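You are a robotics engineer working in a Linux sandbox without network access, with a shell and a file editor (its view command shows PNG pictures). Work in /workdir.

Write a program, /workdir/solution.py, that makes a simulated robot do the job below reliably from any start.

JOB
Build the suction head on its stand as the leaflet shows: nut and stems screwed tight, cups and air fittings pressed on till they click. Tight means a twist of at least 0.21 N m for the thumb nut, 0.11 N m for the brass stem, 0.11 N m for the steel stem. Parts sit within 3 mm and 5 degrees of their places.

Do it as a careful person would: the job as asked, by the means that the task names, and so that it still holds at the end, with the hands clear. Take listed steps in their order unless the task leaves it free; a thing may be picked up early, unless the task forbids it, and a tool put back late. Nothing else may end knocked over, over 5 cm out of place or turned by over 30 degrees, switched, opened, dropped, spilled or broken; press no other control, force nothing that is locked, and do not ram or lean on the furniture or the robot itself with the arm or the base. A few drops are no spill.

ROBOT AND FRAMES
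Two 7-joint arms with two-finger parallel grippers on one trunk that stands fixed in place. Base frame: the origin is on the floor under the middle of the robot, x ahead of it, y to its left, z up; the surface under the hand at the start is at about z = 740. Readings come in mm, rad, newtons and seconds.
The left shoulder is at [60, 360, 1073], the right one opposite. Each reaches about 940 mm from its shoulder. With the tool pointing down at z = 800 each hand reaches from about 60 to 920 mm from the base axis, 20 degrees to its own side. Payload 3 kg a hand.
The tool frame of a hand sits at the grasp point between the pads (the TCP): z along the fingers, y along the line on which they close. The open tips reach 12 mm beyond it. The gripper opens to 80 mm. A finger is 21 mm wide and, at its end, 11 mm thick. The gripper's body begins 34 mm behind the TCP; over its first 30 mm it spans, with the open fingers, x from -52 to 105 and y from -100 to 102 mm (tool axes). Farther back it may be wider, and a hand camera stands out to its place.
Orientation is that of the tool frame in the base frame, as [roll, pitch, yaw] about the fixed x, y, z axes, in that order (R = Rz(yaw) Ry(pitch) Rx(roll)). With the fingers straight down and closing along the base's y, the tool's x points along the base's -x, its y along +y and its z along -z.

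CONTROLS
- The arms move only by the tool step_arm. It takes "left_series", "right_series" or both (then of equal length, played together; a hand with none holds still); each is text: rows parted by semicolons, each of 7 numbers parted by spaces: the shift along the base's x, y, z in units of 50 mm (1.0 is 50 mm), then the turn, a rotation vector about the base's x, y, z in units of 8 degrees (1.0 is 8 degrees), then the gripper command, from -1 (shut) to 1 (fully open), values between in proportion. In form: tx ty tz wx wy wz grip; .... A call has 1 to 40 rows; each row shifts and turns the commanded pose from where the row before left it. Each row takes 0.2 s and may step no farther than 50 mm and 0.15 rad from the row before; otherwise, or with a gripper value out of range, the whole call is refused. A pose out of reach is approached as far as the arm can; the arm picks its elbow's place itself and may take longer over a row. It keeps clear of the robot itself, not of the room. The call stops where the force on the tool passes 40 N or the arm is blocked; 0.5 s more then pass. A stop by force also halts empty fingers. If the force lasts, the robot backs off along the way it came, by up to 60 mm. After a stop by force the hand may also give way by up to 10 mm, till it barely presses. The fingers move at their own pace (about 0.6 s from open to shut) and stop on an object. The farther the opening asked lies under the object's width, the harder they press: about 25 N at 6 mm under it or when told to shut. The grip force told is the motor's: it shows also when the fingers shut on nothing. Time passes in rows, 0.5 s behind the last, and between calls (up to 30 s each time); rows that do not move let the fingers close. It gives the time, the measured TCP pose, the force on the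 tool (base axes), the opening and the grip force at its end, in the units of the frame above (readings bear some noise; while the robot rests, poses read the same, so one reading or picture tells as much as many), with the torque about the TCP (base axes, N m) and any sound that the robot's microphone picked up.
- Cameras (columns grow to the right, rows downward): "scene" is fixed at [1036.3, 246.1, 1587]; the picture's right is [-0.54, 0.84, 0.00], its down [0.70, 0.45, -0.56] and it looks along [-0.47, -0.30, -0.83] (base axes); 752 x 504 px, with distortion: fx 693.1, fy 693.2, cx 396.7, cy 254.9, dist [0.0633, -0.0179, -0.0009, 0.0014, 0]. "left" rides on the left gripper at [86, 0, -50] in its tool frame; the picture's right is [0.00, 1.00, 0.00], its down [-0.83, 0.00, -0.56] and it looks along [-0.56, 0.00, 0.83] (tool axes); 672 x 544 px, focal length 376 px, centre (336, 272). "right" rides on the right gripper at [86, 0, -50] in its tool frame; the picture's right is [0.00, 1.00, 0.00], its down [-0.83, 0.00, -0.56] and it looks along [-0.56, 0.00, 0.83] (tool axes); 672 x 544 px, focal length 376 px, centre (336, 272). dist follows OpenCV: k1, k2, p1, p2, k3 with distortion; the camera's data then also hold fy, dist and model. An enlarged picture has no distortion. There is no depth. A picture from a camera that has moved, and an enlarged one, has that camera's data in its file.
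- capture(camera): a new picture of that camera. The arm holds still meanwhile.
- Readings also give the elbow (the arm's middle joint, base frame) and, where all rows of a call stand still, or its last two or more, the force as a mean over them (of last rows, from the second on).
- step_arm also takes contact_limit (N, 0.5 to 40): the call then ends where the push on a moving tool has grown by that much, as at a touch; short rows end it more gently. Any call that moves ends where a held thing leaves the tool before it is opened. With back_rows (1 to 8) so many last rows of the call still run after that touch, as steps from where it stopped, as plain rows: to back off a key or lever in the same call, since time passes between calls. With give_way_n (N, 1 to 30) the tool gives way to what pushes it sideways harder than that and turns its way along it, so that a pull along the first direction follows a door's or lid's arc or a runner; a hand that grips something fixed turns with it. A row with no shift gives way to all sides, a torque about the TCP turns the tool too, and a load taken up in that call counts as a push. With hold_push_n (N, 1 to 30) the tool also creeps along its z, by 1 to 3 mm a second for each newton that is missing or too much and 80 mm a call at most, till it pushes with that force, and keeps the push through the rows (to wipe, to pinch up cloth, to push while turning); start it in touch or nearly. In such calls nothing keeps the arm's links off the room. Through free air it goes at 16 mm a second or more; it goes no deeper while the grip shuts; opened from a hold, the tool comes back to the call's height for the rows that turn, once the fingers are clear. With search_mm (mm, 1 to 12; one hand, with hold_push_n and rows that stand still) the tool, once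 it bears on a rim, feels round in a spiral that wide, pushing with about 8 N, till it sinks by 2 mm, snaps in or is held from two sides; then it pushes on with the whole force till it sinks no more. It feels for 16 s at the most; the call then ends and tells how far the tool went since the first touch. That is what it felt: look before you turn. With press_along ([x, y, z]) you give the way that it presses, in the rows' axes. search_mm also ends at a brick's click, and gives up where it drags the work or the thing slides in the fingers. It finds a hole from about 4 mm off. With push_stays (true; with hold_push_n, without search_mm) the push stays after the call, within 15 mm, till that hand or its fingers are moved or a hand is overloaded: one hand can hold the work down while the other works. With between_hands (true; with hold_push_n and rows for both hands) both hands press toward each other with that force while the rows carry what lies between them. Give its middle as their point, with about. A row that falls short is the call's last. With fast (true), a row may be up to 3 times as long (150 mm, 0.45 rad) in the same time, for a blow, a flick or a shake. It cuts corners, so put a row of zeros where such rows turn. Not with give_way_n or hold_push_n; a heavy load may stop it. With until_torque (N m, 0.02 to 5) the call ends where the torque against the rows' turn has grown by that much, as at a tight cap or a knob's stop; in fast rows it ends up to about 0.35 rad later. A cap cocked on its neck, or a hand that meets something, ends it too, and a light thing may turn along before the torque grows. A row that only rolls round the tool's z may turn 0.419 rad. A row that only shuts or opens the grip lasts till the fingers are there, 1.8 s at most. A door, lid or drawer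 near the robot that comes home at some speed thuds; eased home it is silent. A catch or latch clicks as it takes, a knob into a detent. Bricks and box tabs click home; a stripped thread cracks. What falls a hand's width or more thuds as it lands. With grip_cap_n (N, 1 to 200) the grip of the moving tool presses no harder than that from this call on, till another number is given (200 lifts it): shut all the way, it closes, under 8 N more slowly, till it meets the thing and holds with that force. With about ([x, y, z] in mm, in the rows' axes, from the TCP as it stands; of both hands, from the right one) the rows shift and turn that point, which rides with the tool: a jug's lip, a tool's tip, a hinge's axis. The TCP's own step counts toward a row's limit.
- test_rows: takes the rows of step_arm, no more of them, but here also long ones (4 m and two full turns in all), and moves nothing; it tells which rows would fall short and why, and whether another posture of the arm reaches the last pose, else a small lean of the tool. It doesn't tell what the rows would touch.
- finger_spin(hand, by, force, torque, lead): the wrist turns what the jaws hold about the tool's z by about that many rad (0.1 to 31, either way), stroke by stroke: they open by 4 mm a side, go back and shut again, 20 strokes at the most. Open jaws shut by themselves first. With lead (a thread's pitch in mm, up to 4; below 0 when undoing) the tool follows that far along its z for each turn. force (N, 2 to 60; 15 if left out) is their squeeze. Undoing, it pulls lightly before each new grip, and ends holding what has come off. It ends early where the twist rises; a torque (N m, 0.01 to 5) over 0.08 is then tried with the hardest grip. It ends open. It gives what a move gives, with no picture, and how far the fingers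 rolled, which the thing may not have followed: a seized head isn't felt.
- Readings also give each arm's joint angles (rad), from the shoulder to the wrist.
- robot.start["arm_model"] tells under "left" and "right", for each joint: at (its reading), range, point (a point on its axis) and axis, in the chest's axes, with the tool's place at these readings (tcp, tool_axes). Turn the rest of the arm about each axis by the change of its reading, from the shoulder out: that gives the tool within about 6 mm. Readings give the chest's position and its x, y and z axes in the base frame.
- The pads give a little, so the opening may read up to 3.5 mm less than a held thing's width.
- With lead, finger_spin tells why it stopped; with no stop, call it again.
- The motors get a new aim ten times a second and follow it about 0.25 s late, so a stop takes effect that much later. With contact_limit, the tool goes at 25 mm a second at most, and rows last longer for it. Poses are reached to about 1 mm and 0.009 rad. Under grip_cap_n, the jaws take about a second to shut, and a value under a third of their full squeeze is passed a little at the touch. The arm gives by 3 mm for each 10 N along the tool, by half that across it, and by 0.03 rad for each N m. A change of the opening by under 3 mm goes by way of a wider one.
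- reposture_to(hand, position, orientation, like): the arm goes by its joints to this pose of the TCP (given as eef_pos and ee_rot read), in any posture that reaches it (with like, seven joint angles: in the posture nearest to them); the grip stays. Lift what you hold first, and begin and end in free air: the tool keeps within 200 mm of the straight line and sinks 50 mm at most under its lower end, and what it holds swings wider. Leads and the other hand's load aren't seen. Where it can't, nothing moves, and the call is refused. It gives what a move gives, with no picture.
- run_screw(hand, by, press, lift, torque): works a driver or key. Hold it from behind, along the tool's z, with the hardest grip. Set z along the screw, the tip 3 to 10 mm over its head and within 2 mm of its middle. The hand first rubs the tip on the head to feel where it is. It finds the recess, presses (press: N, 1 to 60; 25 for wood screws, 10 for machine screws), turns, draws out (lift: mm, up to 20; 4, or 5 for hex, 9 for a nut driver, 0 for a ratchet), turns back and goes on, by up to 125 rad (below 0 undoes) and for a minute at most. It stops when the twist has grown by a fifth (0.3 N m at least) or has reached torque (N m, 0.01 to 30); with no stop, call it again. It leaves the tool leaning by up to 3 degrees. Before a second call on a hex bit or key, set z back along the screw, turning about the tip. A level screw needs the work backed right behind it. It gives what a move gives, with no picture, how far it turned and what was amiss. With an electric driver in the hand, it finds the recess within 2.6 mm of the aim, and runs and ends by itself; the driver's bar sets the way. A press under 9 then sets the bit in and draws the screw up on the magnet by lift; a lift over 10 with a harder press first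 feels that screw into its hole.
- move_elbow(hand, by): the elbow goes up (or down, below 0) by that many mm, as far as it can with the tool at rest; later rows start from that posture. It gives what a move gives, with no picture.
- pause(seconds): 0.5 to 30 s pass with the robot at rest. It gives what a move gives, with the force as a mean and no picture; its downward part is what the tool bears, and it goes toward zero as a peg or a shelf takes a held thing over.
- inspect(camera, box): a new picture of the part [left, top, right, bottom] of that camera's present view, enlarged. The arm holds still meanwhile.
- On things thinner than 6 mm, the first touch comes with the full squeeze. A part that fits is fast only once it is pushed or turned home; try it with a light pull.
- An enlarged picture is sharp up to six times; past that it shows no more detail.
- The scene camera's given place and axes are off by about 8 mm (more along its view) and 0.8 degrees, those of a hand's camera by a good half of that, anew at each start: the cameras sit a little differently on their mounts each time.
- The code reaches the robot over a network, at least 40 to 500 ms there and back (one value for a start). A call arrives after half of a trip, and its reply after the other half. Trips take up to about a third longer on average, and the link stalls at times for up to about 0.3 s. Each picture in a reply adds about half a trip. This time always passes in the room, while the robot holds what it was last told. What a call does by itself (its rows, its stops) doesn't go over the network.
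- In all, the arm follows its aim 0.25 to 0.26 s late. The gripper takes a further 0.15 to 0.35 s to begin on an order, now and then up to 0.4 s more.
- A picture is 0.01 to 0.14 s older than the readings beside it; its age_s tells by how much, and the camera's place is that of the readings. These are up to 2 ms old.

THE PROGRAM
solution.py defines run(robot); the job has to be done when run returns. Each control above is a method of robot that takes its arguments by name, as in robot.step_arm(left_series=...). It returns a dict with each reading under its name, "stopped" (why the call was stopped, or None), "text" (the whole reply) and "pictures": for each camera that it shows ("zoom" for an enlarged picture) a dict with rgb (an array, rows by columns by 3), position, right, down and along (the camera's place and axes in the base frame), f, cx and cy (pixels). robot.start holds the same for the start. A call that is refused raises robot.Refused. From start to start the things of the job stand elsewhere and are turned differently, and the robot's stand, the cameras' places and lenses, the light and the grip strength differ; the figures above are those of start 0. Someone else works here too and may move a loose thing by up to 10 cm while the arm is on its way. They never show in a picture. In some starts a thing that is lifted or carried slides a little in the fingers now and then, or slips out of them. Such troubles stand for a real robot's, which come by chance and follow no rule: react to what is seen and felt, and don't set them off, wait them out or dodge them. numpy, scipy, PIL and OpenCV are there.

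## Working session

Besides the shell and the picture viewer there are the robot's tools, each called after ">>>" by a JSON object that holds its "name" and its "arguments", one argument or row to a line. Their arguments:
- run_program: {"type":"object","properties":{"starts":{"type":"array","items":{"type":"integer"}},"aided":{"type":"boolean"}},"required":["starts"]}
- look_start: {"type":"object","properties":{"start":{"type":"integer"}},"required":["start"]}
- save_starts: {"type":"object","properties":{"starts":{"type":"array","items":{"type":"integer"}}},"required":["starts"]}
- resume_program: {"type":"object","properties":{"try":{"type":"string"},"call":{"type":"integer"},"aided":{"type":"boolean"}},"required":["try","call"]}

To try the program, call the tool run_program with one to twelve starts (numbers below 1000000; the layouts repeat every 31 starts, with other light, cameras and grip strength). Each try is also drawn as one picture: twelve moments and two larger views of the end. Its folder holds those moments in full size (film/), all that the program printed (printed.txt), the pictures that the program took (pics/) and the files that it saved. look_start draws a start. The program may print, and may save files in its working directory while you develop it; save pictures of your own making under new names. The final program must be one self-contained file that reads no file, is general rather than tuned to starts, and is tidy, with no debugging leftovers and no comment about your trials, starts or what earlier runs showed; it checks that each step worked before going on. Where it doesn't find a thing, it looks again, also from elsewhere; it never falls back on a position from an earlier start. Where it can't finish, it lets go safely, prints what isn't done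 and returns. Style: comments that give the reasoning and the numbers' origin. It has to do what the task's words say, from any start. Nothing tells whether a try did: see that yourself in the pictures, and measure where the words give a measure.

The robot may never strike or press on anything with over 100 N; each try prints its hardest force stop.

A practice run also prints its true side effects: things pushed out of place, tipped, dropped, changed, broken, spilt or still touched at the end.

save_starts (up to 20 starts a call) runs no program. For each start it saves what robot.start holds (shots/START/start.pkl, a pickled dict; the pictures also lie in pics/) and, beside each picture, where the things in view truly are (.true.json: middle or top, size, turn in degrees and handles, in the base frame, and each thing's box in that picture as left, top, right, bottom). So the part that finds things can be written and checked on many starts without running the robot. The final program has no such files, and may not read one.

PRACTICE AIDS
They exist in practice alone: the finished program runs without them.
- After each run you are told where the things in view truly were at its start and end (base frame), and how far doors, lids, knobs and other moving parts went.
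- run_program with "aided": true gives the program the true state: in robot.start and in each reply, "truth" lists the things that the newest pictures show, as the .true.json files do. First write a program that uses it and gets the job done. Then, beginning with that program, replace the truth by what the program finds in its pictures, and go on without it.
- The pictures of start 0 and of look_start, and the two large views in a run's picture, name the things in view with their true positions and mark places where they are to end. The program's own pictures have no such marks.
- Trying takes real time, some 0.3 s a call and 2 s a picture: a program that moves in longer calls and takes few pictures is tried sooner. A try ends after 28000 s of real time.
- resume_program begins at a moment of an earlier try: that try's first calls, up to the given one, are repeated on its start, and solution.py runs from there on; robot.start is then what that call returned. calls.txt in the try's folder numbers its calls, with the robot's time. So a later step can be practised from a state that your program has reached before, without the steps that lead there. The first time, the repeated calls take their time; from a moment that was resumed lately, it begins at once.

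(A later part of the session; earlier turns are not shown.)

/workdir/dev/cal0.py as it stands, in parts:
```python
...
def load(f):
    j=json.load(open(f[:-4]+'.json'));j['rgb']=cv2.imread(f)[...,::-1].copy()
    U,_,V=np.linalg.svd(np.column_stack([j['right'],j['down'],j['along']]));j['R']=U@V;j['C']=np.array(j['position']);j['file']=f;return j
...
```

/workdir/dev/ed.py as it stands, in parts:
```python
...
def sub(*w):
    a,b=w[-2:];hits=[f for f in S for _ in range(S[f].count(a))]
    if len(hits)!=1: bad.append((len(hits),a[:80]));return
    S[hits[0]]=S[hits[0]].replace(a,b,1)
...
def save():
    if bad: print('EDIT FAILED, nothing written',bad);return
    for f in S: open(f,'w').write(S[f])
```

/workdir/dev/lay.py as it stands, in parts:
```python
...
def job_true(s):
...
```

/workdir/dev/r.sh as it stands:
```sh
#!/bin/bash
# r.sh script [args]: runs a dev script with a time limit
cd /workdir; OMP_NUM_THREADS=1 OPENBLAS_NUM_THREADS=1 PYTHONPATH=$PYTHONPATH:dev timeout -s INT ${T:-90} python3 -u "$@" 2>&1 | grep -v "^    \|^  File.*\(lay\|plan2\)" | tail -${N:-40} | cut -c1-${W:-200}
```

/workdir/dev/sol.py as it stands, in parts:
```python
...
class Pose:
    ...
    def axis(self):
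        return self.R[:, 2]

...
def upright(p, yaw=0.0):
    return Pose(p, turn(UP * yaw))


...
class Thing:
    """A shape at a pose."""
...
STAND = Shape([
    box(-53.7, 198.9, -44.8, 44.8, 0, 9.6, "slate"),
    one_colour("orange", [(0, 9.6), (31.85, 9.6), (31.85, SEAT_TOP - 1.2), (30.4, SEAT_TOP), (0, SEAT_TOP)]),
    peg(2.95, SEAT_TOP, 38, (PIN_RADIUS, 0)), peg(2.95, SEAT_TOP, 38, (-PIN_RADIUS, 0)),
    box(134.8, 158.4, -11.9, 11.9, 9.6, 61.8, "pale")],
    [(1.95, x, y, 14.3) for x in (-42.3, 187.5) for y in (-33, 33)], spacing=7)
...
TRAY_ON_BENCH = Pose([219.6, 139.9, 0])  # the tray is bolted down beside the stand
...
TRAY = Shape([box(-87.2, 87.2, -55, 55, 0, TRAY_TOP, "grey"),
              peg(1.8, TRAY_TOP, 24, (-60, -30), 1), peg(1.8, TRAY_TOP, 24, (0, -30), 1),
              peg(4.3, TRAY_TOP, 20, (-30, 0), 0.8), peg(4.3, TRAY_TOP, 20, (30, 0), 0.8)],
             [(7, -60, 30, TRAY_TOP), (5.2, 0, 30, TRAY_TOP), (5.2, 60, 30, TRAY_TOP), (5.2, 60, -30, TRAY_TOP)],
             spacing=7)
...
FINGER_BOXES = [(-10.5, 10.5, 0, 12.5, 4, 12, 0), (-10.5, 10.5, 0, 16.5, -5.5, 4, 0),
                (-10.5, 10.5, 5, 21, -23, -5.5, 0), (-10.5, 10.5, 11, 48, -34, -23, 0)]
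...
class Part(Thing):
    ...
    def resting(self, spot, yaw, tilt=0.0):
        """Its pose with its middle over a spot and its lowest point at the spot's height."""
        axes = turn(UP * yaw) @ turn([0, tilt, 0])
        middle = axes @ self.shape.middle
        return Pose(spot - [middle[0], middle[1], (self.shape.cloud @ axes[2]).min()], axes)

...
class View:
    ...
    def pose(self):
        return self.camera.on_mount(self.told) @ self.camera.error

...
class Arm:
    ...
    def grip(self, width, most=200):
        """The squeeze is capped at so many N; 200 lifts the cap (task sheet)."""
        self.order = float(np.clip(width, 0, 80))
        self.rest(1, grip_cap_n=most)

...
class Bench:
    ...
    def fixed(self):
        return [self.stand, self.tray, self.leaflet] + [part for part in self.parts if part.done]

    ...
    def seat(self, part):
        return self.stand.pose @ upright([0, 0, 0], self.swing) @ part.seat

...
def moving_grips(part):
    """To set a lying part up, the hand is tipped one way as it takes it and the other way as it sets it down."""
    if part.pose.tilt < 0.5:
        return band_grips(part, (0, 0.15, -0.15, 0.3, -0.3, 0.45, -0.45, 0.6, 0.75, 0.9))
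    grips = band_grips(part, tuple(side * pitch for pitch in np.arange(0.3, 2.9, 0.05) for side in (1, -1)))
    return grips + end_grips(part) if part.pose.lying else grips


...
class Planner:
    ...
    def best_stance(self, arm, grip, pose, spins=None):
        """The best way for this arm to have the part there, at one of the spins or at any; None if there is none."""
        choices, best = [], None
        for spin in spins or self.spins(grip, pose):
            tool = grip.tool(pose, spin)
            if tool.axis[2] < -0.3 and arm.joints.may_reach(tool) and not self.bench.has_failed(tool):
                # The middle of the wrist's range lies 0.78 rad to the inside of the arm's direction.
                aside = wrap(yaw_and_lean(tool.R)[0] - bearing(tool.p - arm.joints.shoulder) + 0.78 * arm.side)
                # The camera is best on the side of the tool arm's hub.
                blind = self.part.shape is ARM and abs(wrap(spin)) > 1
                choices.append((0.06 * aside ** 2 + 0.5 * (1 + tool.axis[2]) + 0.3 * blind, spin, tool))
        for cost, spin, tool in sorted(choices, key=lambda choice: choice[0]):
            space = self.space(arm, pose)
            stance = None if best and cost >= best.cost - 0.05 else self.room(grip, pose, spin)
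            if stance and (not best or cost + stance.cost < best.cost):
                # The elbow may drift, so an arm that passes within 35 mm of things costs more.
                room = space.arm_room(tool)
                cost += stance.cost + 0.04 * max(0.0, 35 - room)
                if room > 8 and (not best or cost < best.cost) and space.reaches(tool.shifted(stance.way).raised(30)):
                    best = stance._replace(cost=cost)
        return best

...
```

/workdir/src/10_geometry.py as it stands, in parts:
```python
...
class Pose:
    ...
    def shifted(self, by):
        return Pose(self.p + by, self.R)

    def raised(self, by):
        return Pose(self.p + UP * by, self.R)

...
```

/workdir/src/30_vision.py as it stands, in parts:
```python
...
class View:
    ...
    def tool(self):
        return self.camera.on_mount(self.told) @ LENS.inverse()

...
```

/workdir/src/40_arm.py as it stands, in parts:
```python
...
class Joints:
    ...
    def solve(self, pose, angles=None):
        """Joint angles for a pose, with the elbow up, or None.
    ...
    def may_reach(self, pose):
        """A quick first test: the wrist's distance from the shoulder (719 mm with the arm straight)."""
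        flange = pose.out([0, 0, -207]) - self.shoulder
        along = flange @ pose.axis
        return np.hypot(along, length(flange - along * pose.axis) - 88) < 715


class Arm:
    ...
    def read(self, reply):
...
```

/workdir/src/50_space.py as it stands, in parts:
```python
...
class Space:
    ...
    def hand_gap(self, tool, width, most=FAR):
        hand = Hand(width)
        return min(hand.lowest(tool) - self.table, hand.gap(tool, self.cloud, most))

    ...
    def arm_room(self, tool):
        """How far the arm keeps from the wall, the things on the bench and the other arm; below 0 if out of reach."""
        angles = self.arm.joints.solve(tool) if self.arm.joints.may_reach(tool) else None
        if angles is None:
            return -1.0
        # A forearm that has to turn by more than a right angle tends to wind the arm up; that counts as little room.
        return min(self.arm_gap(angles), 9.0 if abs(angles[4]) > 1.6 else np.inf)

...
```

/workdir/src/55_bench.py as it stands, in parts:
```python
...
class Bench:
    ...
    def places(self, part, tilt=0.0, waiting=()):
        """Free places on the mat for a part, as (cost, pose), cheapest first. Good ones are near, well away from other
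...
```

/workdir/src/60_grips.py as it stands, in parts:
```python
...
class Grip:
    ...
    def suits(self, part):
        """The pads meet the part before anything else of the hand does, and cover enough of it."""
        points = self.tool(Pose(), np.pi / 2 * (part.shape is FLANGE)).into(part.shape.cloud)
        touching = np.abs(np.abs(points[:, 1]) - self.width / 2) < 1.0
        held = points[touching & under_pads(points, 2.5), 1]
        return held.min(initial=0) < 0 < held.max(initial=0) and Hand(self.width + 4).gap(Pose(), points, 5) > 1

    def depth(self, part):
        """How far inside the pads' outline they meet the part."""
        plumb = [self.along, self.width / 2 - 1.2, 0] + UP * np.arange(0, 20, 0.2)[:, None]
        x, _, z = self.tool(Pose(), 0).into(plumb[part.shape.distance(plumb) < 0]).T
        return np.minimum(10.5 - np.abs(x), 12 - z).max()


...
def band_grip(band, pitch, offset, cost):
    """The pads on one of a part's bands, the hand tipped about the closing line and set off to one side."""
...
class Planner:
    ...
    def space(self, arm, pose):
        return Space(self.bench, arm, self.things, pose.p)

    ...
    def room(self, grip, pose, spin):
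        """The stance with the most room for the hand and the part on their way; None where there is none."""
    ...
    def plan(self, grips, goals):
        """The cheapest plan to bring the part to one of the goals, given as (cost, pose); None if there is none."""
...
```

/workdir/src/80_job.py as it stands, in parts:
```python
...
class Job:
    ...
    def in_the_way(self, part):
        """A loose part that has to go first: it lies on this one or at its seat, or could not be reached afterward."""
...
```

```bash
cd /workdir; ls runs | awk -F'start' '{ if ($2 % 31 == 2) print }' | tr '\n' ' '; for r in $(ls runs | awk -F'start' '{ if ($2 % 31 == 2) print }' | tail -4); do [ -f runs/$r/log.txt ] && echo $r && W=220 dev/lg.sh $r "(aside|plan|shove) washer|SETB"; done; grep -n "def may_reach" -A8 src/40_arm.py; grep -n "def solve" -A28 src/40_arm.py; grep -n "washer" src/25_parts.py
```

```text
025_start33 038_start95 039_start126 045_start250 048_start343 038_start95
[28 t=34] aside washer 8 ('left', 4.02, ([-0.56, 0. , -0.83]), ([ 6. , 0. , 17.13]), ([600. , -92.01, 739.86]), 0.0, 0.0, (45.8, ([ 0., 0., 50.])))
[35 t=69] SETBACK the washer has slid in the fingers
[123 t=237] SETBACK the tool arm has slipped
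[155 t=286] plan washer ('right', 0.01, ([ 0., 0., -1.]), 0, ([ 0. , 0. , 13.3]), (45.8, ([ 0., 0., 50.])), (45.8, ([ 0., 0., 50.])))
[163 t=305] SETBACK the washer has slipped
[170 t=316] plan washer ('right', 0.01, ([ 0., 0., -1.]), 0, ([ 0. , 0. , 13.3]), (45.8, ([ 0., 0., 50.])), (45.8, ([ 0., 0., 50.])))
039_start126
[28 t=40] aside washer 8 ('left', 4.12, ([-0.56, 0. , -0.83]), ([ 6. , 0. , 17.13]), ([600. , -92.01, 740.5 ]), 0.0, 0.0, (45.8, ([ 0., 0., 50.])))
[35 t=73] SETBACK the washer has slid in the fingers
[139 t=278] plan washer ('right', 0.01, ([ 0., 0., -1.]), 0, ([ 0. , 0. , 13.3]), (45.8, ([ 0., 0., 50.])), (45.8, ([ 0., 0., 50.])))
045_start250
[28 t=35] aside washer 8 ('left', 5.69, ([-0.68, 0. , -0.73]), ([ 0. , 0. , 17.24]), ([648. , -92.01, 740.01]), 0.0, 0.0, (45.8, ([ 0., 0., 50.])))
[140 t=281] plan washer ('right', 0.0, ([ 0., 0., -1.]), 0, ([ 0. , 0. , 13.3]), (45.8, ([ 0., 0., 50.])), (45.8, ([ 0., 0., 50.])))
106:    def may_reach(self, pose):
107-        """A quick first test: the wrist's distance from the shoulder (719 mm with the arm straight)."""
108-        flange = pose.out([0, 0, -207]) - self.shoulder
109-        along = flange @ pose.axis
110-        return np.hypot(along, length(flange - along * pose.axis) - 88) < 715
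111-
112-
113-class Arm:
114-    def __init__(self, robot, name):
65:    def solve(self, pose, angles=None):
66-        """Joint angles for a pose, with the elbow up, or None.
67-        From given angles it does as the robot does in one row: the least change, so the elbow drifts."""
68-        upright_elbow = angles is None
69-        low = self.low + self.SPARE_BEND * np.eye(7)[3] * upright_elbow
70-        if upright_elbow:
71-            angles = self.at.copy()
72-            swivel = bearing(pose.p - self.shoulder) - bearing(self.tool.p - self.shoulder)
73-            angles[0] += swivel * self.axes[0, 2]
74-            middle = (self.low[6] + self.high[6]) / 2
75-            spin = yaw_and_lean(pose.R)[0] - yaw_and_lean(self.tool.R)[0] - swivel
76-            angles[6] = middle + wrap(angles[6] + spin * self.axes[6, 2] - middle)
77-        for _ in range(25):
78-            tool, points, axes = self.forward(angles)
79-            error = np.r_[pose.p - tool.p, 300 * cv2.Rodrigues(pose.R @ tool.R.T)[0].ravel()]
80-            if length(error) < 1.0:
81-                return angles
82-            slopes = np.r_[np.cross(axes, tool.p - points).T, 300 * axes.T]
83-            inverse = slopes.T @ np.linalg.inv(slopes @ slopes.T + 100 * np.eye(6))
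84-            lift = -0.1 * angles[2] * np.eye(7)[2] * upright_elbow
85-            step = inverse @ (error - slopes @ lift) + lift
86-            angles = np.clip(angles + step * min(1, 0.5 / np.abs(step).max()), low, self.high)
87-        return None
88-
89-    def body(self, angles):
90-        """Balls (centres and radii) that cover the arm from the elbow on, and then the hand."""
91-        tool, points, axes = self.forward(angles)
92-        wrist, back, across = points[4], axes[4] * np.sign(axes[4] @ (points[3] - points[4])), axes[5]
93-        arm = [(wrist + back * along, 66) for along in (0, 80, 160, 240, 320, 384)]
70:        Part("washer", WASHER, (0, 0, 72), ("steel", 7, 28), 0.52, [(0, 1.3, 31.8)], (22, 0), topples=(90,)),
```

```bash
cd /workdir && cat src/*.py > dev/sol.py && cat > dev/h7.py <<'EOF'
from lay import *
j,off=job_true(int(sys.argv[1]))
if len(sys.argv)>2: sol.FINGER_BOXES[3]=(-10.5,10.5,11,31,-34,-23,0)
b=j.bench;w=b.parts[3];print(b.stand.pose.p,off,w.pose.p)
if b.stand.pose.p[0]>700:
    b.stand=Thing(STAND,upright([685,50,740],np.pi));b.tray=Thing(TRAY,b.stand.pose@TRAY_ON_BENCH)
for dx in (0,2,-2):
  w.pose=w.resting(np.array([893.+dx,75,740]),0)
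  for k in range(4):
    things=b.fixed()+[Thing(p.shape,b.seat(p)) for p in b.parts[:k]]
    P=Planner(b,w,things)
    r=[(round(s.cost,2),a.name,round(float(np.arccos(-g.local.axis[2])),2),round(g.cost,1)) for g in moving_grips(w) for a in b.arms for s in [P.best_stance(a,g,w.pose)] if s]
    print(dx,k,len(r),sorted(r)[:3],flush=True)
EOF
(T=100 N=14 dev/r.sh dev/h7.py 343 > /tmp/c0.txt & T=100 N=14 dev/r.sh dev/h7.py 343 old > /tmp/c1.txt; wait); cat /tmp/c0.txt; echo; cat /tmp/c1.txt
```

```text
[685.  50. 740.] 12.206555615733702 [893.    75.01 740.  ]
0 0 0 []
0 1 0 []
0 2 0 []
0 3 0 []
2 0 0 []
2 1 0 []
2 2 0 []
2 3 0 []
-2 0 0 []
-2 1 0 []
-2 2 0 []
-2 3 0 []

[685.  50. 740.] 12.206555615733702 [893.    75.01 740.  ]
0 0 0 []
0 1 0 []
0 2 0 []
0 3 0 []
2 0 0 []
2 1 0 []
2 2 0 []
2 3 0 []
-2 0 0 []
-2 1 0 []
-2 2 0 []
-2 3 0 []
```

View /workdir/runs/048_start362/film.png

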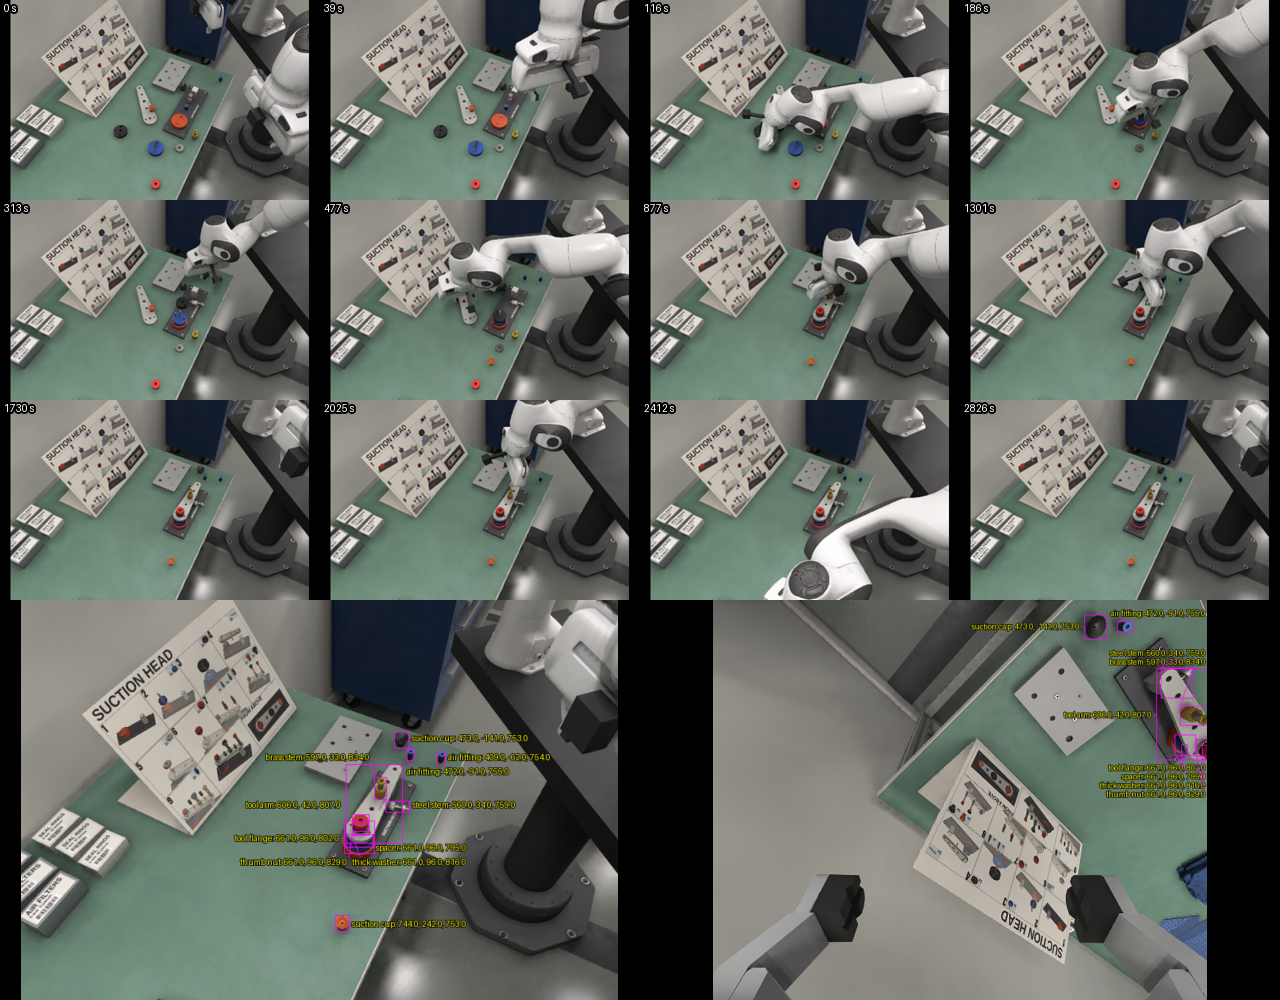

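```bash
cd /workdir && cat > dev/h8.py <<'EOF'
from lay import *
j,off=job_true(int(sys.argv[1]))
b=j.bench;w=b.parts[3];a=b.arms[0];print(b.stand.pose.p,a.joints.shoulder,w.pose.p,w.pose.tilt)
P=Planner(b,w,b.fixed());S=P.space(a,w.pose)
print([(round(float(np.arccos(-g.local.axis[2])),2),g.local.p[0],round(g.depth(w),1)) for g in moving_grips(w) if g.local.axis[2]>-.9])
for pitch in (0.45,0.6,0.675,0.75,0.825,0.9,1.0):
  for g in [band_grip(w.bands[0],pitch,o,0) for o in (0,3,6,9.5)]:
    r=[]
    for spin in P.SPINS:
        t=g.tool(w.pose,spin)
        if a.joints.may_reach(t):
            q=a.joints.solve(t)
            r.append((round(spin,2),None if q is None else round(S.arm_room(t)),round(S.hand_gap(t,45.8,5),1),round(S.arm_room(t.raised(80)))))
    print(pitch,g.local.p[0],g.suits(w),round(g.depth(w),1) if g.suits(w) else None,r)
EOF
T=100 N=34 W=220 dev/r.sh dev/h8.py 343; sed -n 20,64p src/40_arm.py | grep -n "SPARE"; sed -n 89,105p src/40_arm.py
```

```text
[685.  50. 740.] [  60.27  359.99 1073.  ] [893.    75.01 740.  ] 0.0
[(0.6, np.float64(0.0), np.float64(4.1)), (0.75, np.float64(0.0), np.float64(3.9)), (0.9, np.float64(3.0), np.float64(3.8)), (0.9, np.float64(0.0), np.float64(3.1)), (0.6, np.float64(-3.0), np.float64(2.6)), (0.75, np.fl
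0.45 0.0 True 3.8 []
0.45 3.0 True 2.5 []
0.45 6.0 True 1.2 []
0.45 9.5 False None []
0.6 0.0 True 4.1 []
0.6 3.0 True 2.4 []
0.6 6.0 True 0.7 [(np.float64(5.24), 61, np.float64(1.3), 135), (np.float64(5.5), 32, np.float64(1.3), 112)]
0.6 9.5 False None [(np.float64(4.97), None, np.float64(1.3), -1), (np.float64(5.24), 61, np.float64(1.3), 135), (np.float64(5.5), 32, np.float64(1.3), 111), (np.float64(5.76), None, np.float64(1.3), 99)]
0.675 0.0 True 4.5 [(np.float64(5.24), None, np.float64(1.3), 121), (np.float64(5.5), 14, np.float64(1.3), 95)]
0.675 3.0 True 2.6 [(np.float64(5.24), 49, np.float64(1.3), 121), (np.float64(5.5), 15, np.float64(1.3), 94), (np.float64(5.76), None, np.float64(1.3), 81)]
0.675 6.0 True 0.7 [(np.float64(4.97), None, np.float64(1.3), -1), (np.float64(5.24), 50, np.float64(1.3), 122), (np.float64(5.5), 14, np.float64(1.3), 94), (np.float64(5.76), 2, np.float64(1.3), 81)]
0.675 9.5 False None [(np.float64(4.97), None, np.float64(1.3), -1), (np.float64(5.24), 50, np.float64(1.3), 122), (np.float64(5.5), 15, np.float64(1.3), 94), (np.float64(5.76), 3, np.float64(1.3), 82)]
0.75 0.0 True 3.9 [(np.float64(4.97), None, np.float64(1.3), -1), (np.float64(5.24), 32, np.float64(1.3), 107), (np.float64(5.5), -3, np.float64(1.3), 77), (np.float64(5.76), None, np.float64(1.3), 64)]
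0.75 3.0 True 2.9 [(np.float64(4.97), None, np.float64(1.3), -1), (np.float64(5.24), 32, np.float64(1.3), 108), (np.float64(5.5), -3, np.float64(1.3), 77), (np.float64(5.76), -13, np.float64(1.3), 65)]
0.75 6.0 True 0.9 [(np.float64(4.97), None, np.float64(1.3), -1), (np.float64(5.24), 32, np.float64(1.3), 108), (np.float64(5.5), -2, np.float64(1.3), 77), (np.float64(5.76), -11, np.float64(1.3), 65)]
0.75 9.5 False None [(np.float64(4.97), None, np.float64(1.3), -1), (np.float64(5.24), 32, np.float64(1.3), 108), (np.float64(5.5), -1, np.float64(1.3), 77), (np.float64(5.76), -9, np.float64(1.3), 66)]
0.825 0.0 True 3.5 [(np.float64(4.97), None, np.float64(1.3), -1), (np.float64(5.24), 13, np.float64(1.3), 93), (np.float64(5.5), -20, np.float64(1.3), 58), (np.float64(5.76), -23, np.float64(1.3), 50)]
0.825 3.0 True 3.3 [(np.float64(4.97), None, np.float64(1.3), -1), (np.float64(5.24), 13, np.float64(1.3), 93), (np.float64(5.5), -19, np.float64(1.3), 59), (np.float64(5.76), -22, np.float64(1.3), 51)]
0.825 6.0 True 1.1 [(np.float64(4.97), None, np.float64(1.3), -1), (np.float64(5.24), 13, np.float64(1.3), 93), (np.float64(5.5), -17, np.float64(1.3), 59), (np.float64(5.76), -20, np.float64(1.3), 52)]
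0.825 9.5 False None [(np.float64(4.97), None, np.float64(1.3), -1), (np.float64(5.24), 13, np.float64(1.3), 93), (np.float64(5.5), -15, np.float64(1.3), 59), (np.float64(5.76), -18, np.float64(1.3), 54), (np.float64(6.0
0.9 0.0 True 3.1 [(np.float64(4.97), None, np.float64(1.3), -1), (np.float64(5.24), None, np.float64(1.3), 73), (np.float64(5.5), -33, np.float64(1.3), 40), (np.float64(5.76), -28, np.float64(1.3), 42)]
0.9 3.0 True 3.8 [(np.float64(4.97), None, np.float64(1.3), -1), (np.float64(5.24), None, np.float64(1.3), 73), (np.float64(5.5), -32, np.float64(1.3), 40), (np.float64(5.76), -25, np.float64(1.3), 43)]
0.9 6.0 True 1.5 [(np.float64(4.97), None, np.float64(1.3), -1), (np.float64(5.24), -7, np.float64(1.3), 73), (np.float64(5.5), -30, np.float64(1.3), 41), (np.float64(5.76), -23, np.float64(1.3), 44), (np.float64(6.02), 
0.9 9.5 True -1.3 [(np.float64(4.71), None, np.float64(1.3), -1), (np.float64(4.97), None, np.float64(1.3), -1), (np.float64(5.24), -7, np.float64(1.3), 73), (np.float64(5.5), -28, np.float64(1.3), 42), (np.float64(5.76)
1.0 0.0 True 2.9 [(np.float64(4.97), None, np.float64(-4.7), -1), (np.float64(5.24), -31, np.float64(-4.7), 49), (np.float64(5.5), None, np.float64(-4.7), 16), (np.float64(5.76), -37, np.float64(-4.7), 29)]
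1.0 3.0 True 4.5 [(np.float64(4.97), None, np.float64(-4.7), -1), (np.float64(5.24), -31, np.float64(-4.7), 49), (np.float64(5.5), -42, np.float64(-4.7), 17), (np.float64(5.76), -36, np.float64(-4.7), 30), (np.float64(6.
1.0 6.0 True 2.1 [(np.float64(4.71), None, np.float64(-4.7), -1), (np.float64(4.97), None, np.float64(-4.7), -1), (np.float64(5.24), -31, np.float64(-4.7), 49), (np.float64(5.5), -40, np.float64(-4.7), 19), (np.float64(5
1.0 9.5 True -0.9 [(np.float64(4.71), None, np.float64(-4.7), -1), (np.float64(4.97), None, np.float64(-4.7), -1), (np.float64(5.24), -31, np.float64(-4.7), 49), (np.float64(5.5), -38, np.float64(-4.7), 20), (np.float64(
24:    LEAST_BEND, SPARE_BEND = 0.6, 0.12
    def body(self, angles):
        """Balls (centres and radii) that cover the arm from the elbow on, and then the hand."""
        tool, points, axes = self.forward(angles)
        wrist, back, across = points[4], axes[4] * np.sign(axes[4] @ (points[3] - points[4])), axes[5]
        arm = [(wrist + back * along, 66) for along in (0, 80, 160, 240, 320, 384)]
        arm += [(wrist + back * along + across * aside * side, radius) for side in (-1, 1)
                for along, aside, radius in ((0, 100, 57), (70, 85, 52), (140, 50, 55))]
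        arm += [(points[3] + axes[3] * side, 66) for side in (-60, 60)] + [(points[2], 66)]
        arm += [(tool.out([0, 0, z]), 52) for z in (-200, -250)]
        hand = [(tool.out(centre), 60) for centre in ([0, -65, -85], [0, 65, -85], [0, 0, -20], [65, 0, -75], [0, 0, -140])]
        return np.array([ball[0] for ball in arm + hand]), np.array([ball[1] for ball in arm + hand]), len(arm)

    @staticmethod
    def wound_up(angles):
        """The upper arm points backward, or the forearm is within 0.4 rad of its end: few ways lead on from there."""
        return max(abs(angles[0]), abs(angles[2])) > 1.8 or abs(angles[4]) > 2.45
```

```bash
cd /workdir && cat > dev/h8.py <<'EOF'
from lay import *
j,off=job_true(int(sys.argv[1]))
b=j.bench;w=b.parts[3];a=b.arms[0]
P=Planner(b,w,b.fixed());S=P.space(a,w.pose)
for g in moving_grips(w):
    pitch=float(np.arccos(-g.local.axis[2]))
    if pitch>.5:
        r=[]
        for spin in P.SPINS:
            t=g.tool(w.pose,spin)
            if a.joints.may_reach(t):
                st=P.room(g,w.pose,spin)
                r.append((round(float(spin),2),round(S.arm_room(t)),st and (round(float(st.cost),1),round(S.arm_room(t.shifted(st.way).raised(30))),int(st.way[2]))))
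        print(round(pitch,2),g.local.p[0],round(g.cost,1),r,P.best_stance(a,g,w.pose))
print(P.plan(moving_grips(w),b.places(w)))
p=Planner(b,w).plan(moving_grips(w),b.places(w));print(p and p.cost)
print(j.in_the_way(b.parts[0]))
EOF
T=100 N=34 W=220 dev/r.sh dev/h8.py 343
```

```text
0.6 0.0 2.2 [] None
0.75 0.0 2.7 [(4.97, -1, (0.0, -1, 50)), (5.24, 32, (0.0, 107, 50)), (5.5, -3, (0.0, 77, 50)), (5.76, -1, (0.0, 64, 50))] Stance(cost=np.float64(0.6100873251543979), spin=np.float64(5.235987755982989), opening=45.8, way=
0.9 3.0 3.6 [(4.97, -1, (0.0, -1, 50)), (5.24, -1, (0.0, 73, 50)), (5.5, -32, (0.0, 40, 50)), (5.76, -25, (0.0, 43, 50))] None
0.9 0.0 3.7 [(4.97, -1, (0.0, -1, 50)), (5.24, -1, (0.0, 73, 50)), (5.5, -33, (0.0, 40, 50)), (5.76, -28, (0.0, 42, 50))] None
0.6 -3.0 3.7 [] None
0.75 3.0 3.9 [(4.97, -1, (0.0, -1, 50)), (5.24, 32, (0.0, 108, 50)), (5.5, -3, (0.0, 77, 50)), (5.76, -13, (0.0, 65, 50))] Stance(cost=np.float64(0.6196911851580087), spin=np.float64(5.235987755982989), opening=45.8, way
<sol.Plan object at 0x7eff9e1967b0>
5.8382275521870906
<sol.Part object at 0x7eff9d8f0710>
```

```bash
cd /workdir/dev && cat > e.py <<'EOF'
from ed import *
sub("""        choices, best = [], None
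        for spin in spins or self.spins(grip, pose):
""","""        choices, best, spins = [], None, spins or self.spins(grip, pose)
        if spins is self.SPINS and pose is self.part.pose \\
                and 0 < sum(arm.joints.may_reach(grip.tool(pose, spin)) for spin in spins) < 7:
            # At the end of the arm's reach, the spins that will do may all lie between two steps of 15 degrees.
            spins = np.arange(96) * np.pi / 48
        for spin in spins:
""")
sub("0.45, -0.45, 0.6, 0.75, 0.9))","0.45, -0.45, 0.6, 0.68, 0.75, 0.9))")
EOF
python3 e.py; cd ..; cat src/*.py > dev/sol.py; sed -i 's/^for dx in (0,2,-2):/for dx in (0,4,8):/; s/for k in range(4):/for k in (0,1,3):/' dev/h7.py; T=100 N=14 dev/r.sh dev/h7.py 343; sed -n '/def look_after/,/def seek/p' src/55_bench.py; sed -n '/def examine/,/^    def [a-z_]*(/p' src/55_bench.py
```

```text
[685.  50. 740.] 12.206555615733702 [893.    75.01 740.  ]
0 0 4 [(np.float64(0.46), 'left', 0.68, np.float64(2.1)), (np.float64(0.46), 'left', 0.68, np.float64(4.0)), (np.float64(0.55), 'left', 0.75, np.float64(2.7))]
0 1 0 []
0 3 0 []
4 0 1 [(np.float64(0.56), 'left', 0.75, np.float64(3.9))]
4 1 0 []
4 3 0 []
8 0 0 []
8 1 0 []
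8 3 0 []
    def look_after(self, part):
        """A part that is missing may lie on a place thought to be free, or where the tool arm is to go."""
        self.look_round(part.last_place)
        if part.pose is None and not self.parts[2].done and length(part.last_place - self.beneath_head()) > 40:
            self.look_round(self.beneath_head())
        part.last_place = None

    def look_all_over(self):
        arm = self.arms[0]
        self.survey([arm.panorama() for pose in self.lookouts() if self.go_if_free(arm, pose)], self.workplace())

    def find_at_seat(self, part, views):
        """Looks for a part on or in its seat, anywhere from home to just about to enter."""
        seat, others = self.seat(part), [other for other in self.fixed() if other is not part]
        poses = [seat @ upright([0, 0, 0], yaw) for yaw in (np.arange(0, np.pi, 0.2) if part.period == np.pi else [0.0])]
        shifts = np.concatenate([square(3, 1.5) + UP * height for height in np.arange(0, part.entry + 2, 1.5)])
        thing = Thing(part.shape, best_match(part.shape, poses, shifts, views, 2, others)[1])
        share = fit(thing, views, [1.5, 1.5, 2, 0, 0, 0.05 * bool(part.period)], others=others)
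        score = likeness(thing, NO_SHIFT, views, 1, others)[0]
        note("at seat?", part.name, thing.pose.p - seat.p, wrap(thing.pose.yaw - seat.yaw), share, score)
        return thing.pose if score > 0.7 * part.sure and share > 0.55 else None

    def at_seat(self, part):
        off = part.pose.p - self.seat(part).p
        return part.pose.tilt < 0.01 and length(off[:2]) < 5 and -3 < off[2] < part.entry + 3

    def seek(self, part):
    def examine(self, part):
        """Whether it is the part at all, and how it lies, has to be seen from close by and from several sides."""
        part.uncertain = False
        views = self.views_of(part.middle, 170 + part.shape.radius, 2.2 * part.shape.radius + 40)
        others, leaning = self.near(part), 0.2 * (part.pose.tilt > 0.01)
        before = part.pose  # DEV
        part.pose = best_match(part.shape, [part.pose], square(6, 1.5), views, 2, others)[1]
        share = fit(part, views, [3, 3, 3, leaning, leaning, 0.2], (3, 2, 1.5, 1, 0.7, 0.5, 0.4), others)
        score = likeness(part, NO_SHIFT, views, 1, others)[0]
        note("examined", part.name, part.pose.p - before.p, before.tilt, part.pose.tilt, share, score)
        part.examined = True
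        if score < 0.7 * part.sure or share < 0.48:
            part.miss()
        elif part.pose.tilt < 0.03:
            part.pose = upright(part.pose.p, part.pose.yaw)
            self.stand_on_support(part)
```

```bash
cd /workdir && python3 - <<'EOF'
import json,glob,numpy as np
from PIL import Image,ImageDraw
r='runs/048_start362/'
calls=open(r+'calls.txt').read().split('\n')
pc=[l.split() for l in calls if 'inspect' in l or 'capture' in l]
fs=sorted(glob.glob(r+'pics/*.png'))
print(len(fs),len(pc),json.load(open(fs[20][:-4]+'.json')).keys())
S=np.array([572,24,760.]);out=[]
for f in fs:
    j=json.load(open(f[:-4]+'.json'))
    try: p,R=np.array(j['position']),np.array([j['right'],j['down'],j['along']])
    except Exception: continue
    q=R@(S-p)
    if q[2]<20 or q[2]>420: continue
    u,v=j['cx']+j['f']*q[0]/q[2],j['cy']+j['f']*q[1]/q[2];im=Image.open(f).convert('RGB');h=75*j['f']/q[2]
    if 0<u<im.width and 0<v<im.height and int(f.split('/')[-1][:3])<260:
        c=im.crop((int(u-h),int(v-h),int(u+h),int(v+h))).resize((180,180));ImageDraw.Draw(c).text((2,2),f.split('/')[-1][:3]+' '+str(j.get('time_s','')),fill='yellow');out.append(c)
out=out[:42];M=Image.new('RGB',(1260,180*((len(out)+6)//7)))
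for i,c in enumerate(out): M.paste(c,(180*(i%7),180*(i//7)))
M.save('v/m2.png')
EOF
```

```text
376 373 dict_keys(['position', 'right', 'down', 'along', 'f', 'cx', 'cy', 'age_s'])
```

View /workdir/v/m2.png

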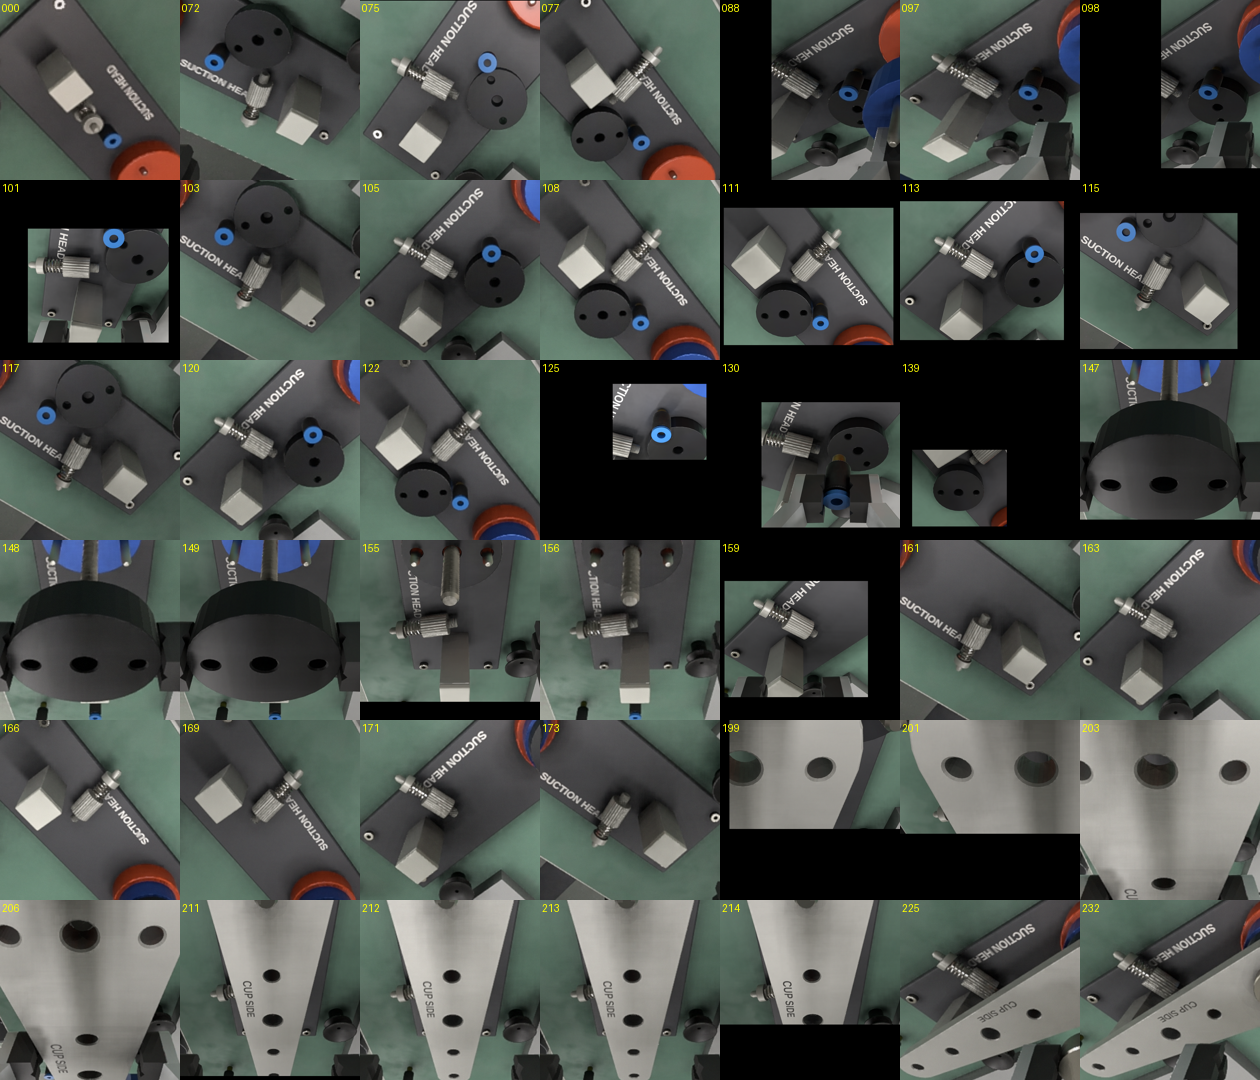

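```bash
cd /workdir && sed -n 1,100p src/37_finder.py; sed -n '/def survey/,/^    def [a-z_]*(/p;/def look_round/,/^    def [a-z_]*(/p' src/55_bench.py; grep -n '"steel stem"' -A1 src/25_parts.py; sed -n 1,30p dev/off.py; grep -n "class View" -A22 src/30_vision.py
```

```text
def heights_of(things, table):
    """Chart of the height above the table of what a part could lie on; pins and the like are left out."""
    chart = np.zeros(Chart.GRID.shape[:2], np.float32)
    for thing in things:
        cloud, cells = thing.cloud, Chart.cells(thing.cloud)
        np.maximum.at(chart, cells, cloud[:, 2] - table)
    return ndimage.grey_opening(ndimage.grey_closing(chart, 5), 5)


def footprint(things, margin=0):
    """Chart of what the things cover, seen from above, with a margin round them."""
    chart = np.zeros(Chart.GRID.shape[:2], np.uint8)
    for thing in things:
        hull = cv2.convexHull(np.column_stack(Chart.cells(thing.cloud)[::-1]).astype(np.int32))
        cv2.fillConvexPoly(chart, hull, 1)
        cv2.polylines(chart, [hull], True, 1, 1 + round(2 * margin / Chart.CELL))
    return chart > 0


class Finder:
    """Looks for parts in a set of views, within a region of the chart, among the things known already."""

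    def __init__(self, views, known, table, region):
        self.views, self.table = views, table
        self.known = [thing for thing in known if thing.shape is not LEAFLET]
        self.floor = heights_of(self.known, table)
        self.bare = ndimage.maximum_filter(self.floor, 3) < 2
        # Nothing reaches down into the stand's plate or the tray.
        self.ground = ndimage.minimum_filter(heights_of([thing for thing in known if thing.shape in (STAND, TRAY)], table), 5)
        self.ground = self.ground.clip(0, 9.6)
        self.region = region
        self.clear = ndimage.binary_erosion(region, iterations=8) & (ndimage.maximum_filter(self.floor, 7) < 2)

    def chart(self, colour, height):
        """A colour's evidence at a height above the mat, or above the plate, arm or tray (10 to 16 mm up)."""
        low, high = (Chart.colour(self.views, colour, self.table + height + more) for more in (0, 12))
        return np.where(self.floor < 5, low, high) * self.region * (self.floor < 19)

    def spots(self, part, lying):
        """Likely places: patches of its colour on the bare mat and on the fixtures, and whatever isn't mat."""
        colour, height, size = part.cue
        patch = self.chart(colour, 8 if lying else height)
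        # Other things on the bench have such colours too, but mostly in larger patches.
        patch -= 0.7 * ndimage.grey_opening(patch, round(1.8 * size / Chart.CELL))
        odd = 1 - Chart.layers(self.views, "mat", self.table + 8).max(0).filled(1)
        spots = []
        for chart, most in ((patch * self.bare, 6), (odd * self.clear, 4), (patch * ~self.bare, 4)):
            spots += [spot for spot in Chart.peaks(chart, size, 0.03, most) if all(length(spot - s) > 8 for s in spots)]
        return [spot + UP * self.table for spot in spots]

    def fixtures(self, height=2):
        """Spots all over what stands so high or higher, where a part may not stand out by its colour."""
        near = (ndimage.maximum_filter(self.floor, 9) > height) & self.region
        return Chart.GRID[::12, ::12][near[::12, ::12]] + UP * self.table

    def arm_poses(self, spot):
        """The tool arm is long: first its pale patch is matched on the chart."""
        chart = self.chart("pale", 10) * self.bare
        outline = ARM.solids[0].lines[0][::4] - ARM.middle
        points = np.concatenate([outline * [0.95, 0.75, 0], outline * [1.06, 1.35, 0]])
        signs, middles, best = np.repeat([1, -0.7], len(outline)), spot + square(80, 5), (-np.inf, None)
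        for yaw in np.radians(np.arange(0, 360, 5)):
            near = middles[np.abs((middles - spot) @ level(yaw + np.pi / 2)) < 12]
            scores = chart[Chart.cells(near[:, None] + points @ turn(UP * yaw).T)] @ signs
            if scores.max() > best[0]:
                best = (scores.max(), upright(near[scores.argmax()], yaw))
        return [best[1] @ upright([0, 0, 0], more) @ Pose(-ARM.middle * [1, 1, 0]) for more in (-0.04, 0, 0.04)]

    def match(self, part, poses, spot, reach, highest=19):
        """The best of the poses round a spot, on any of the surfaces there up to the highest."""
        under = np.unique(np.round(self.floor[Chart.cells(spot + square(reach, 6))] / 8) * 8)
        shifts = np.concatenate([square(reach, 3) + UP * z for z in {0, 8 * (highest > 19), *under[under < highest]}])
        score, pose = best_match(part.shape, poses, shifts, self.views, 3.5)
        if score < 0.2:
            return 0.0, None
        cloud = pose.out(part.shape.cloud)
        near = [other for other in self.known if other.gap(cloud) < 25]
        best = self.refined(part, pose, 0.15 * (pose.tilt > 0.1), near)
        if pose.tilt < 0.1 and part.last_place is not None and any(other.gap(cloud) < 6 for other in near):
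            # One that fell may have come to rest with its rim on an edge. That has to fit clearly better.
            score, leaning = self.refined(part, pose, 0.2, near, (6, 4, 3, 2, 1.2, 0.8))
            if score > 1.1 * best[0] and leaning.tilt > 0.04:
                return score, leaning
        return best

    def refined(self, part, pose, leaning, near, reaches=(3, 2, 1.2)):
        thing = Thing(part.shape, pose)
        fit(thing, self.views, [3, 3, 2 + 10 * leaning, leaning, leaning, 0.2], reaches, near)
        if not self.possible(thing, near):
            return 0.0, None
        # What looked like the part there before and then wasn't has to look more like it each time.
        doubt = 0.8 ** sum(length(place - thing.middle) < 12 and abs(tilt - thing.pose.tilt) < 0.1 for place, tilt in part.misses)
        if part.shape in (WASHER, SPACER) and thing.pose.lying:
            doubt *= 0.8  # a disc seldom stays on its rim, while many a grey edge looks like one that does
        return doubt * float(likeness(thing, NO_SHIFT, self.views, 2, near)[0]), thing.pose

    def possible(self, thing, near):
        """It neither floats (a washer's height is allowed for, as that may be unseen yet) nor is sunk in anything."""
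        cloud = thing.cloud
        heights = cloud[:, 2] - self.table - self.ground[Chart.cells(cloud)]
    def survey(self, views, region):
        """Forgets the parts in the region that are no longer where they were, and looks for all that are missing:
        the plain ones first, so that they are ruled out for the rest."""
        if not views:
            raise NoWay("no hand gets to where it could look")
        for part in self.loose():
            if region[Chart.cells(part.middle)] \
                    and best_match(part.shape, [part.pose], square(3, 1.5), views, 2, self.near(part))[0] < 0.65 * part.sure:
                note("gone", part.name)
                part.forget()
        for part in (self.parts[k] for k in (2, 0, 1, 4, 5, 8, 7, 9, 10, 6, 3)):
            if part.pose is None:
                score, pose = Finder(views, self.things(), self.table, region).search(part)
                note("search", part.name, score, pose and pose.p, pose and pose.tilt)
                if score > 0.8 * part.sure:
                    part.pose, part.uncertain = pose, score < part.sure or pose.tilt > 0.01
                    self.stand_on_support(part)
        seen = Chart.layers(views, "mat", self.table).max(0)
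        bare = ndimage.binary_closing((seen.filled(0) > 0.5) | footprint(self.things(), 8), iterations=3)
        self.bare = np.where(region & ~np.ma.getmaskarray(seen), bare, self.bare)

    def look_round(self, spot):
    def look_round(self, spot):
        """Someone may move a thing by 100 mm (task sheet); one that fell seldom gets farther."""
        spot = np.array([*spot[:2], self.table + 15])
        views = self.views_of(spot, 280, 320)
        if views:
            self.survey(views, self.workplace() & (np.linalg.norm((Chart.GRID - spot)[..., :2], axis=2) < 135))

    def look_after(self, part):
75:        Part("steel stem", STEEL_STEM, (166, 0, 64.3), ("steel", 52, 15), 0.47,
76-             [(0, 19.5, 17.6), (0, 15, 17.6), (0, 23, 17.6), (0, 10, 17.6)], (7.5, 3.3), topples=(90,), twist=0.11),
from util import *
import os,sol
os.chdir('/tmp');exec(open('/workdir/dev/harness.py').read(),vars(sol));os.chdir('/workdir')
sol.note=lambda *w:print(*[f'{x:.3f}' if isinstance(x,(float,np.floating)) else x for x in w]);sol.checkpoint=lambda *a:None
np.set_printoptions(precision=2,suppress=True,linewidth=200)
class Rb:
    Refused=Exception
def offline(path):
    r=Rb();r.start=pickle.load(open(path,'rb'))['start'];os.chdir('/tmp');j=sol.restore(r,'/workdir/'+path,True);os.chdir('/workdir');return j
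from pics import picture_of
def views(run,calls,cam,width=80):
    V=[]
    for c in calls:
        v=View(pic(picture_of(run,c)),cam);v.screens=fingers(v.tool,width);V.append(v)
    return V
30:class View:
31-    """One picture and the place it was taken from."""
32-
33-    def __init__(self, picture, camera, screens=()):
34-        u, _, v = np.linalg.svd(np.column_stack([picture[key] for key in ("right", "down", "along")]))
35-        self.told = Pose(picture["position"], u @ v)
36-        self.camera, self.screens = camera, list(screens)
37-        self.f = float(picture["f"])
38-        self.centre = np.array([picture["cx"], picture["cy"]], float) - 0.5
39-        self.rgb = cv2.GaussianBlur(picture["rgb"].astype(np.float32), (0, 0), 0.8)
40-        self.size = np.array(self.rgb.shape[1::-1])
41-        self.sketches = {}
42-
43-    @property
44-    def pose(self):
45-        return self.camera.on_mount(self.told) @ self.camera.error
46-
47-    @property
48-    def tool(self):
49-        return self.camera.on_mount(self.told) @ LENS.inverse()
50-
51-    def pixels(self, points):
52-        local = self.pose.into(points)
```

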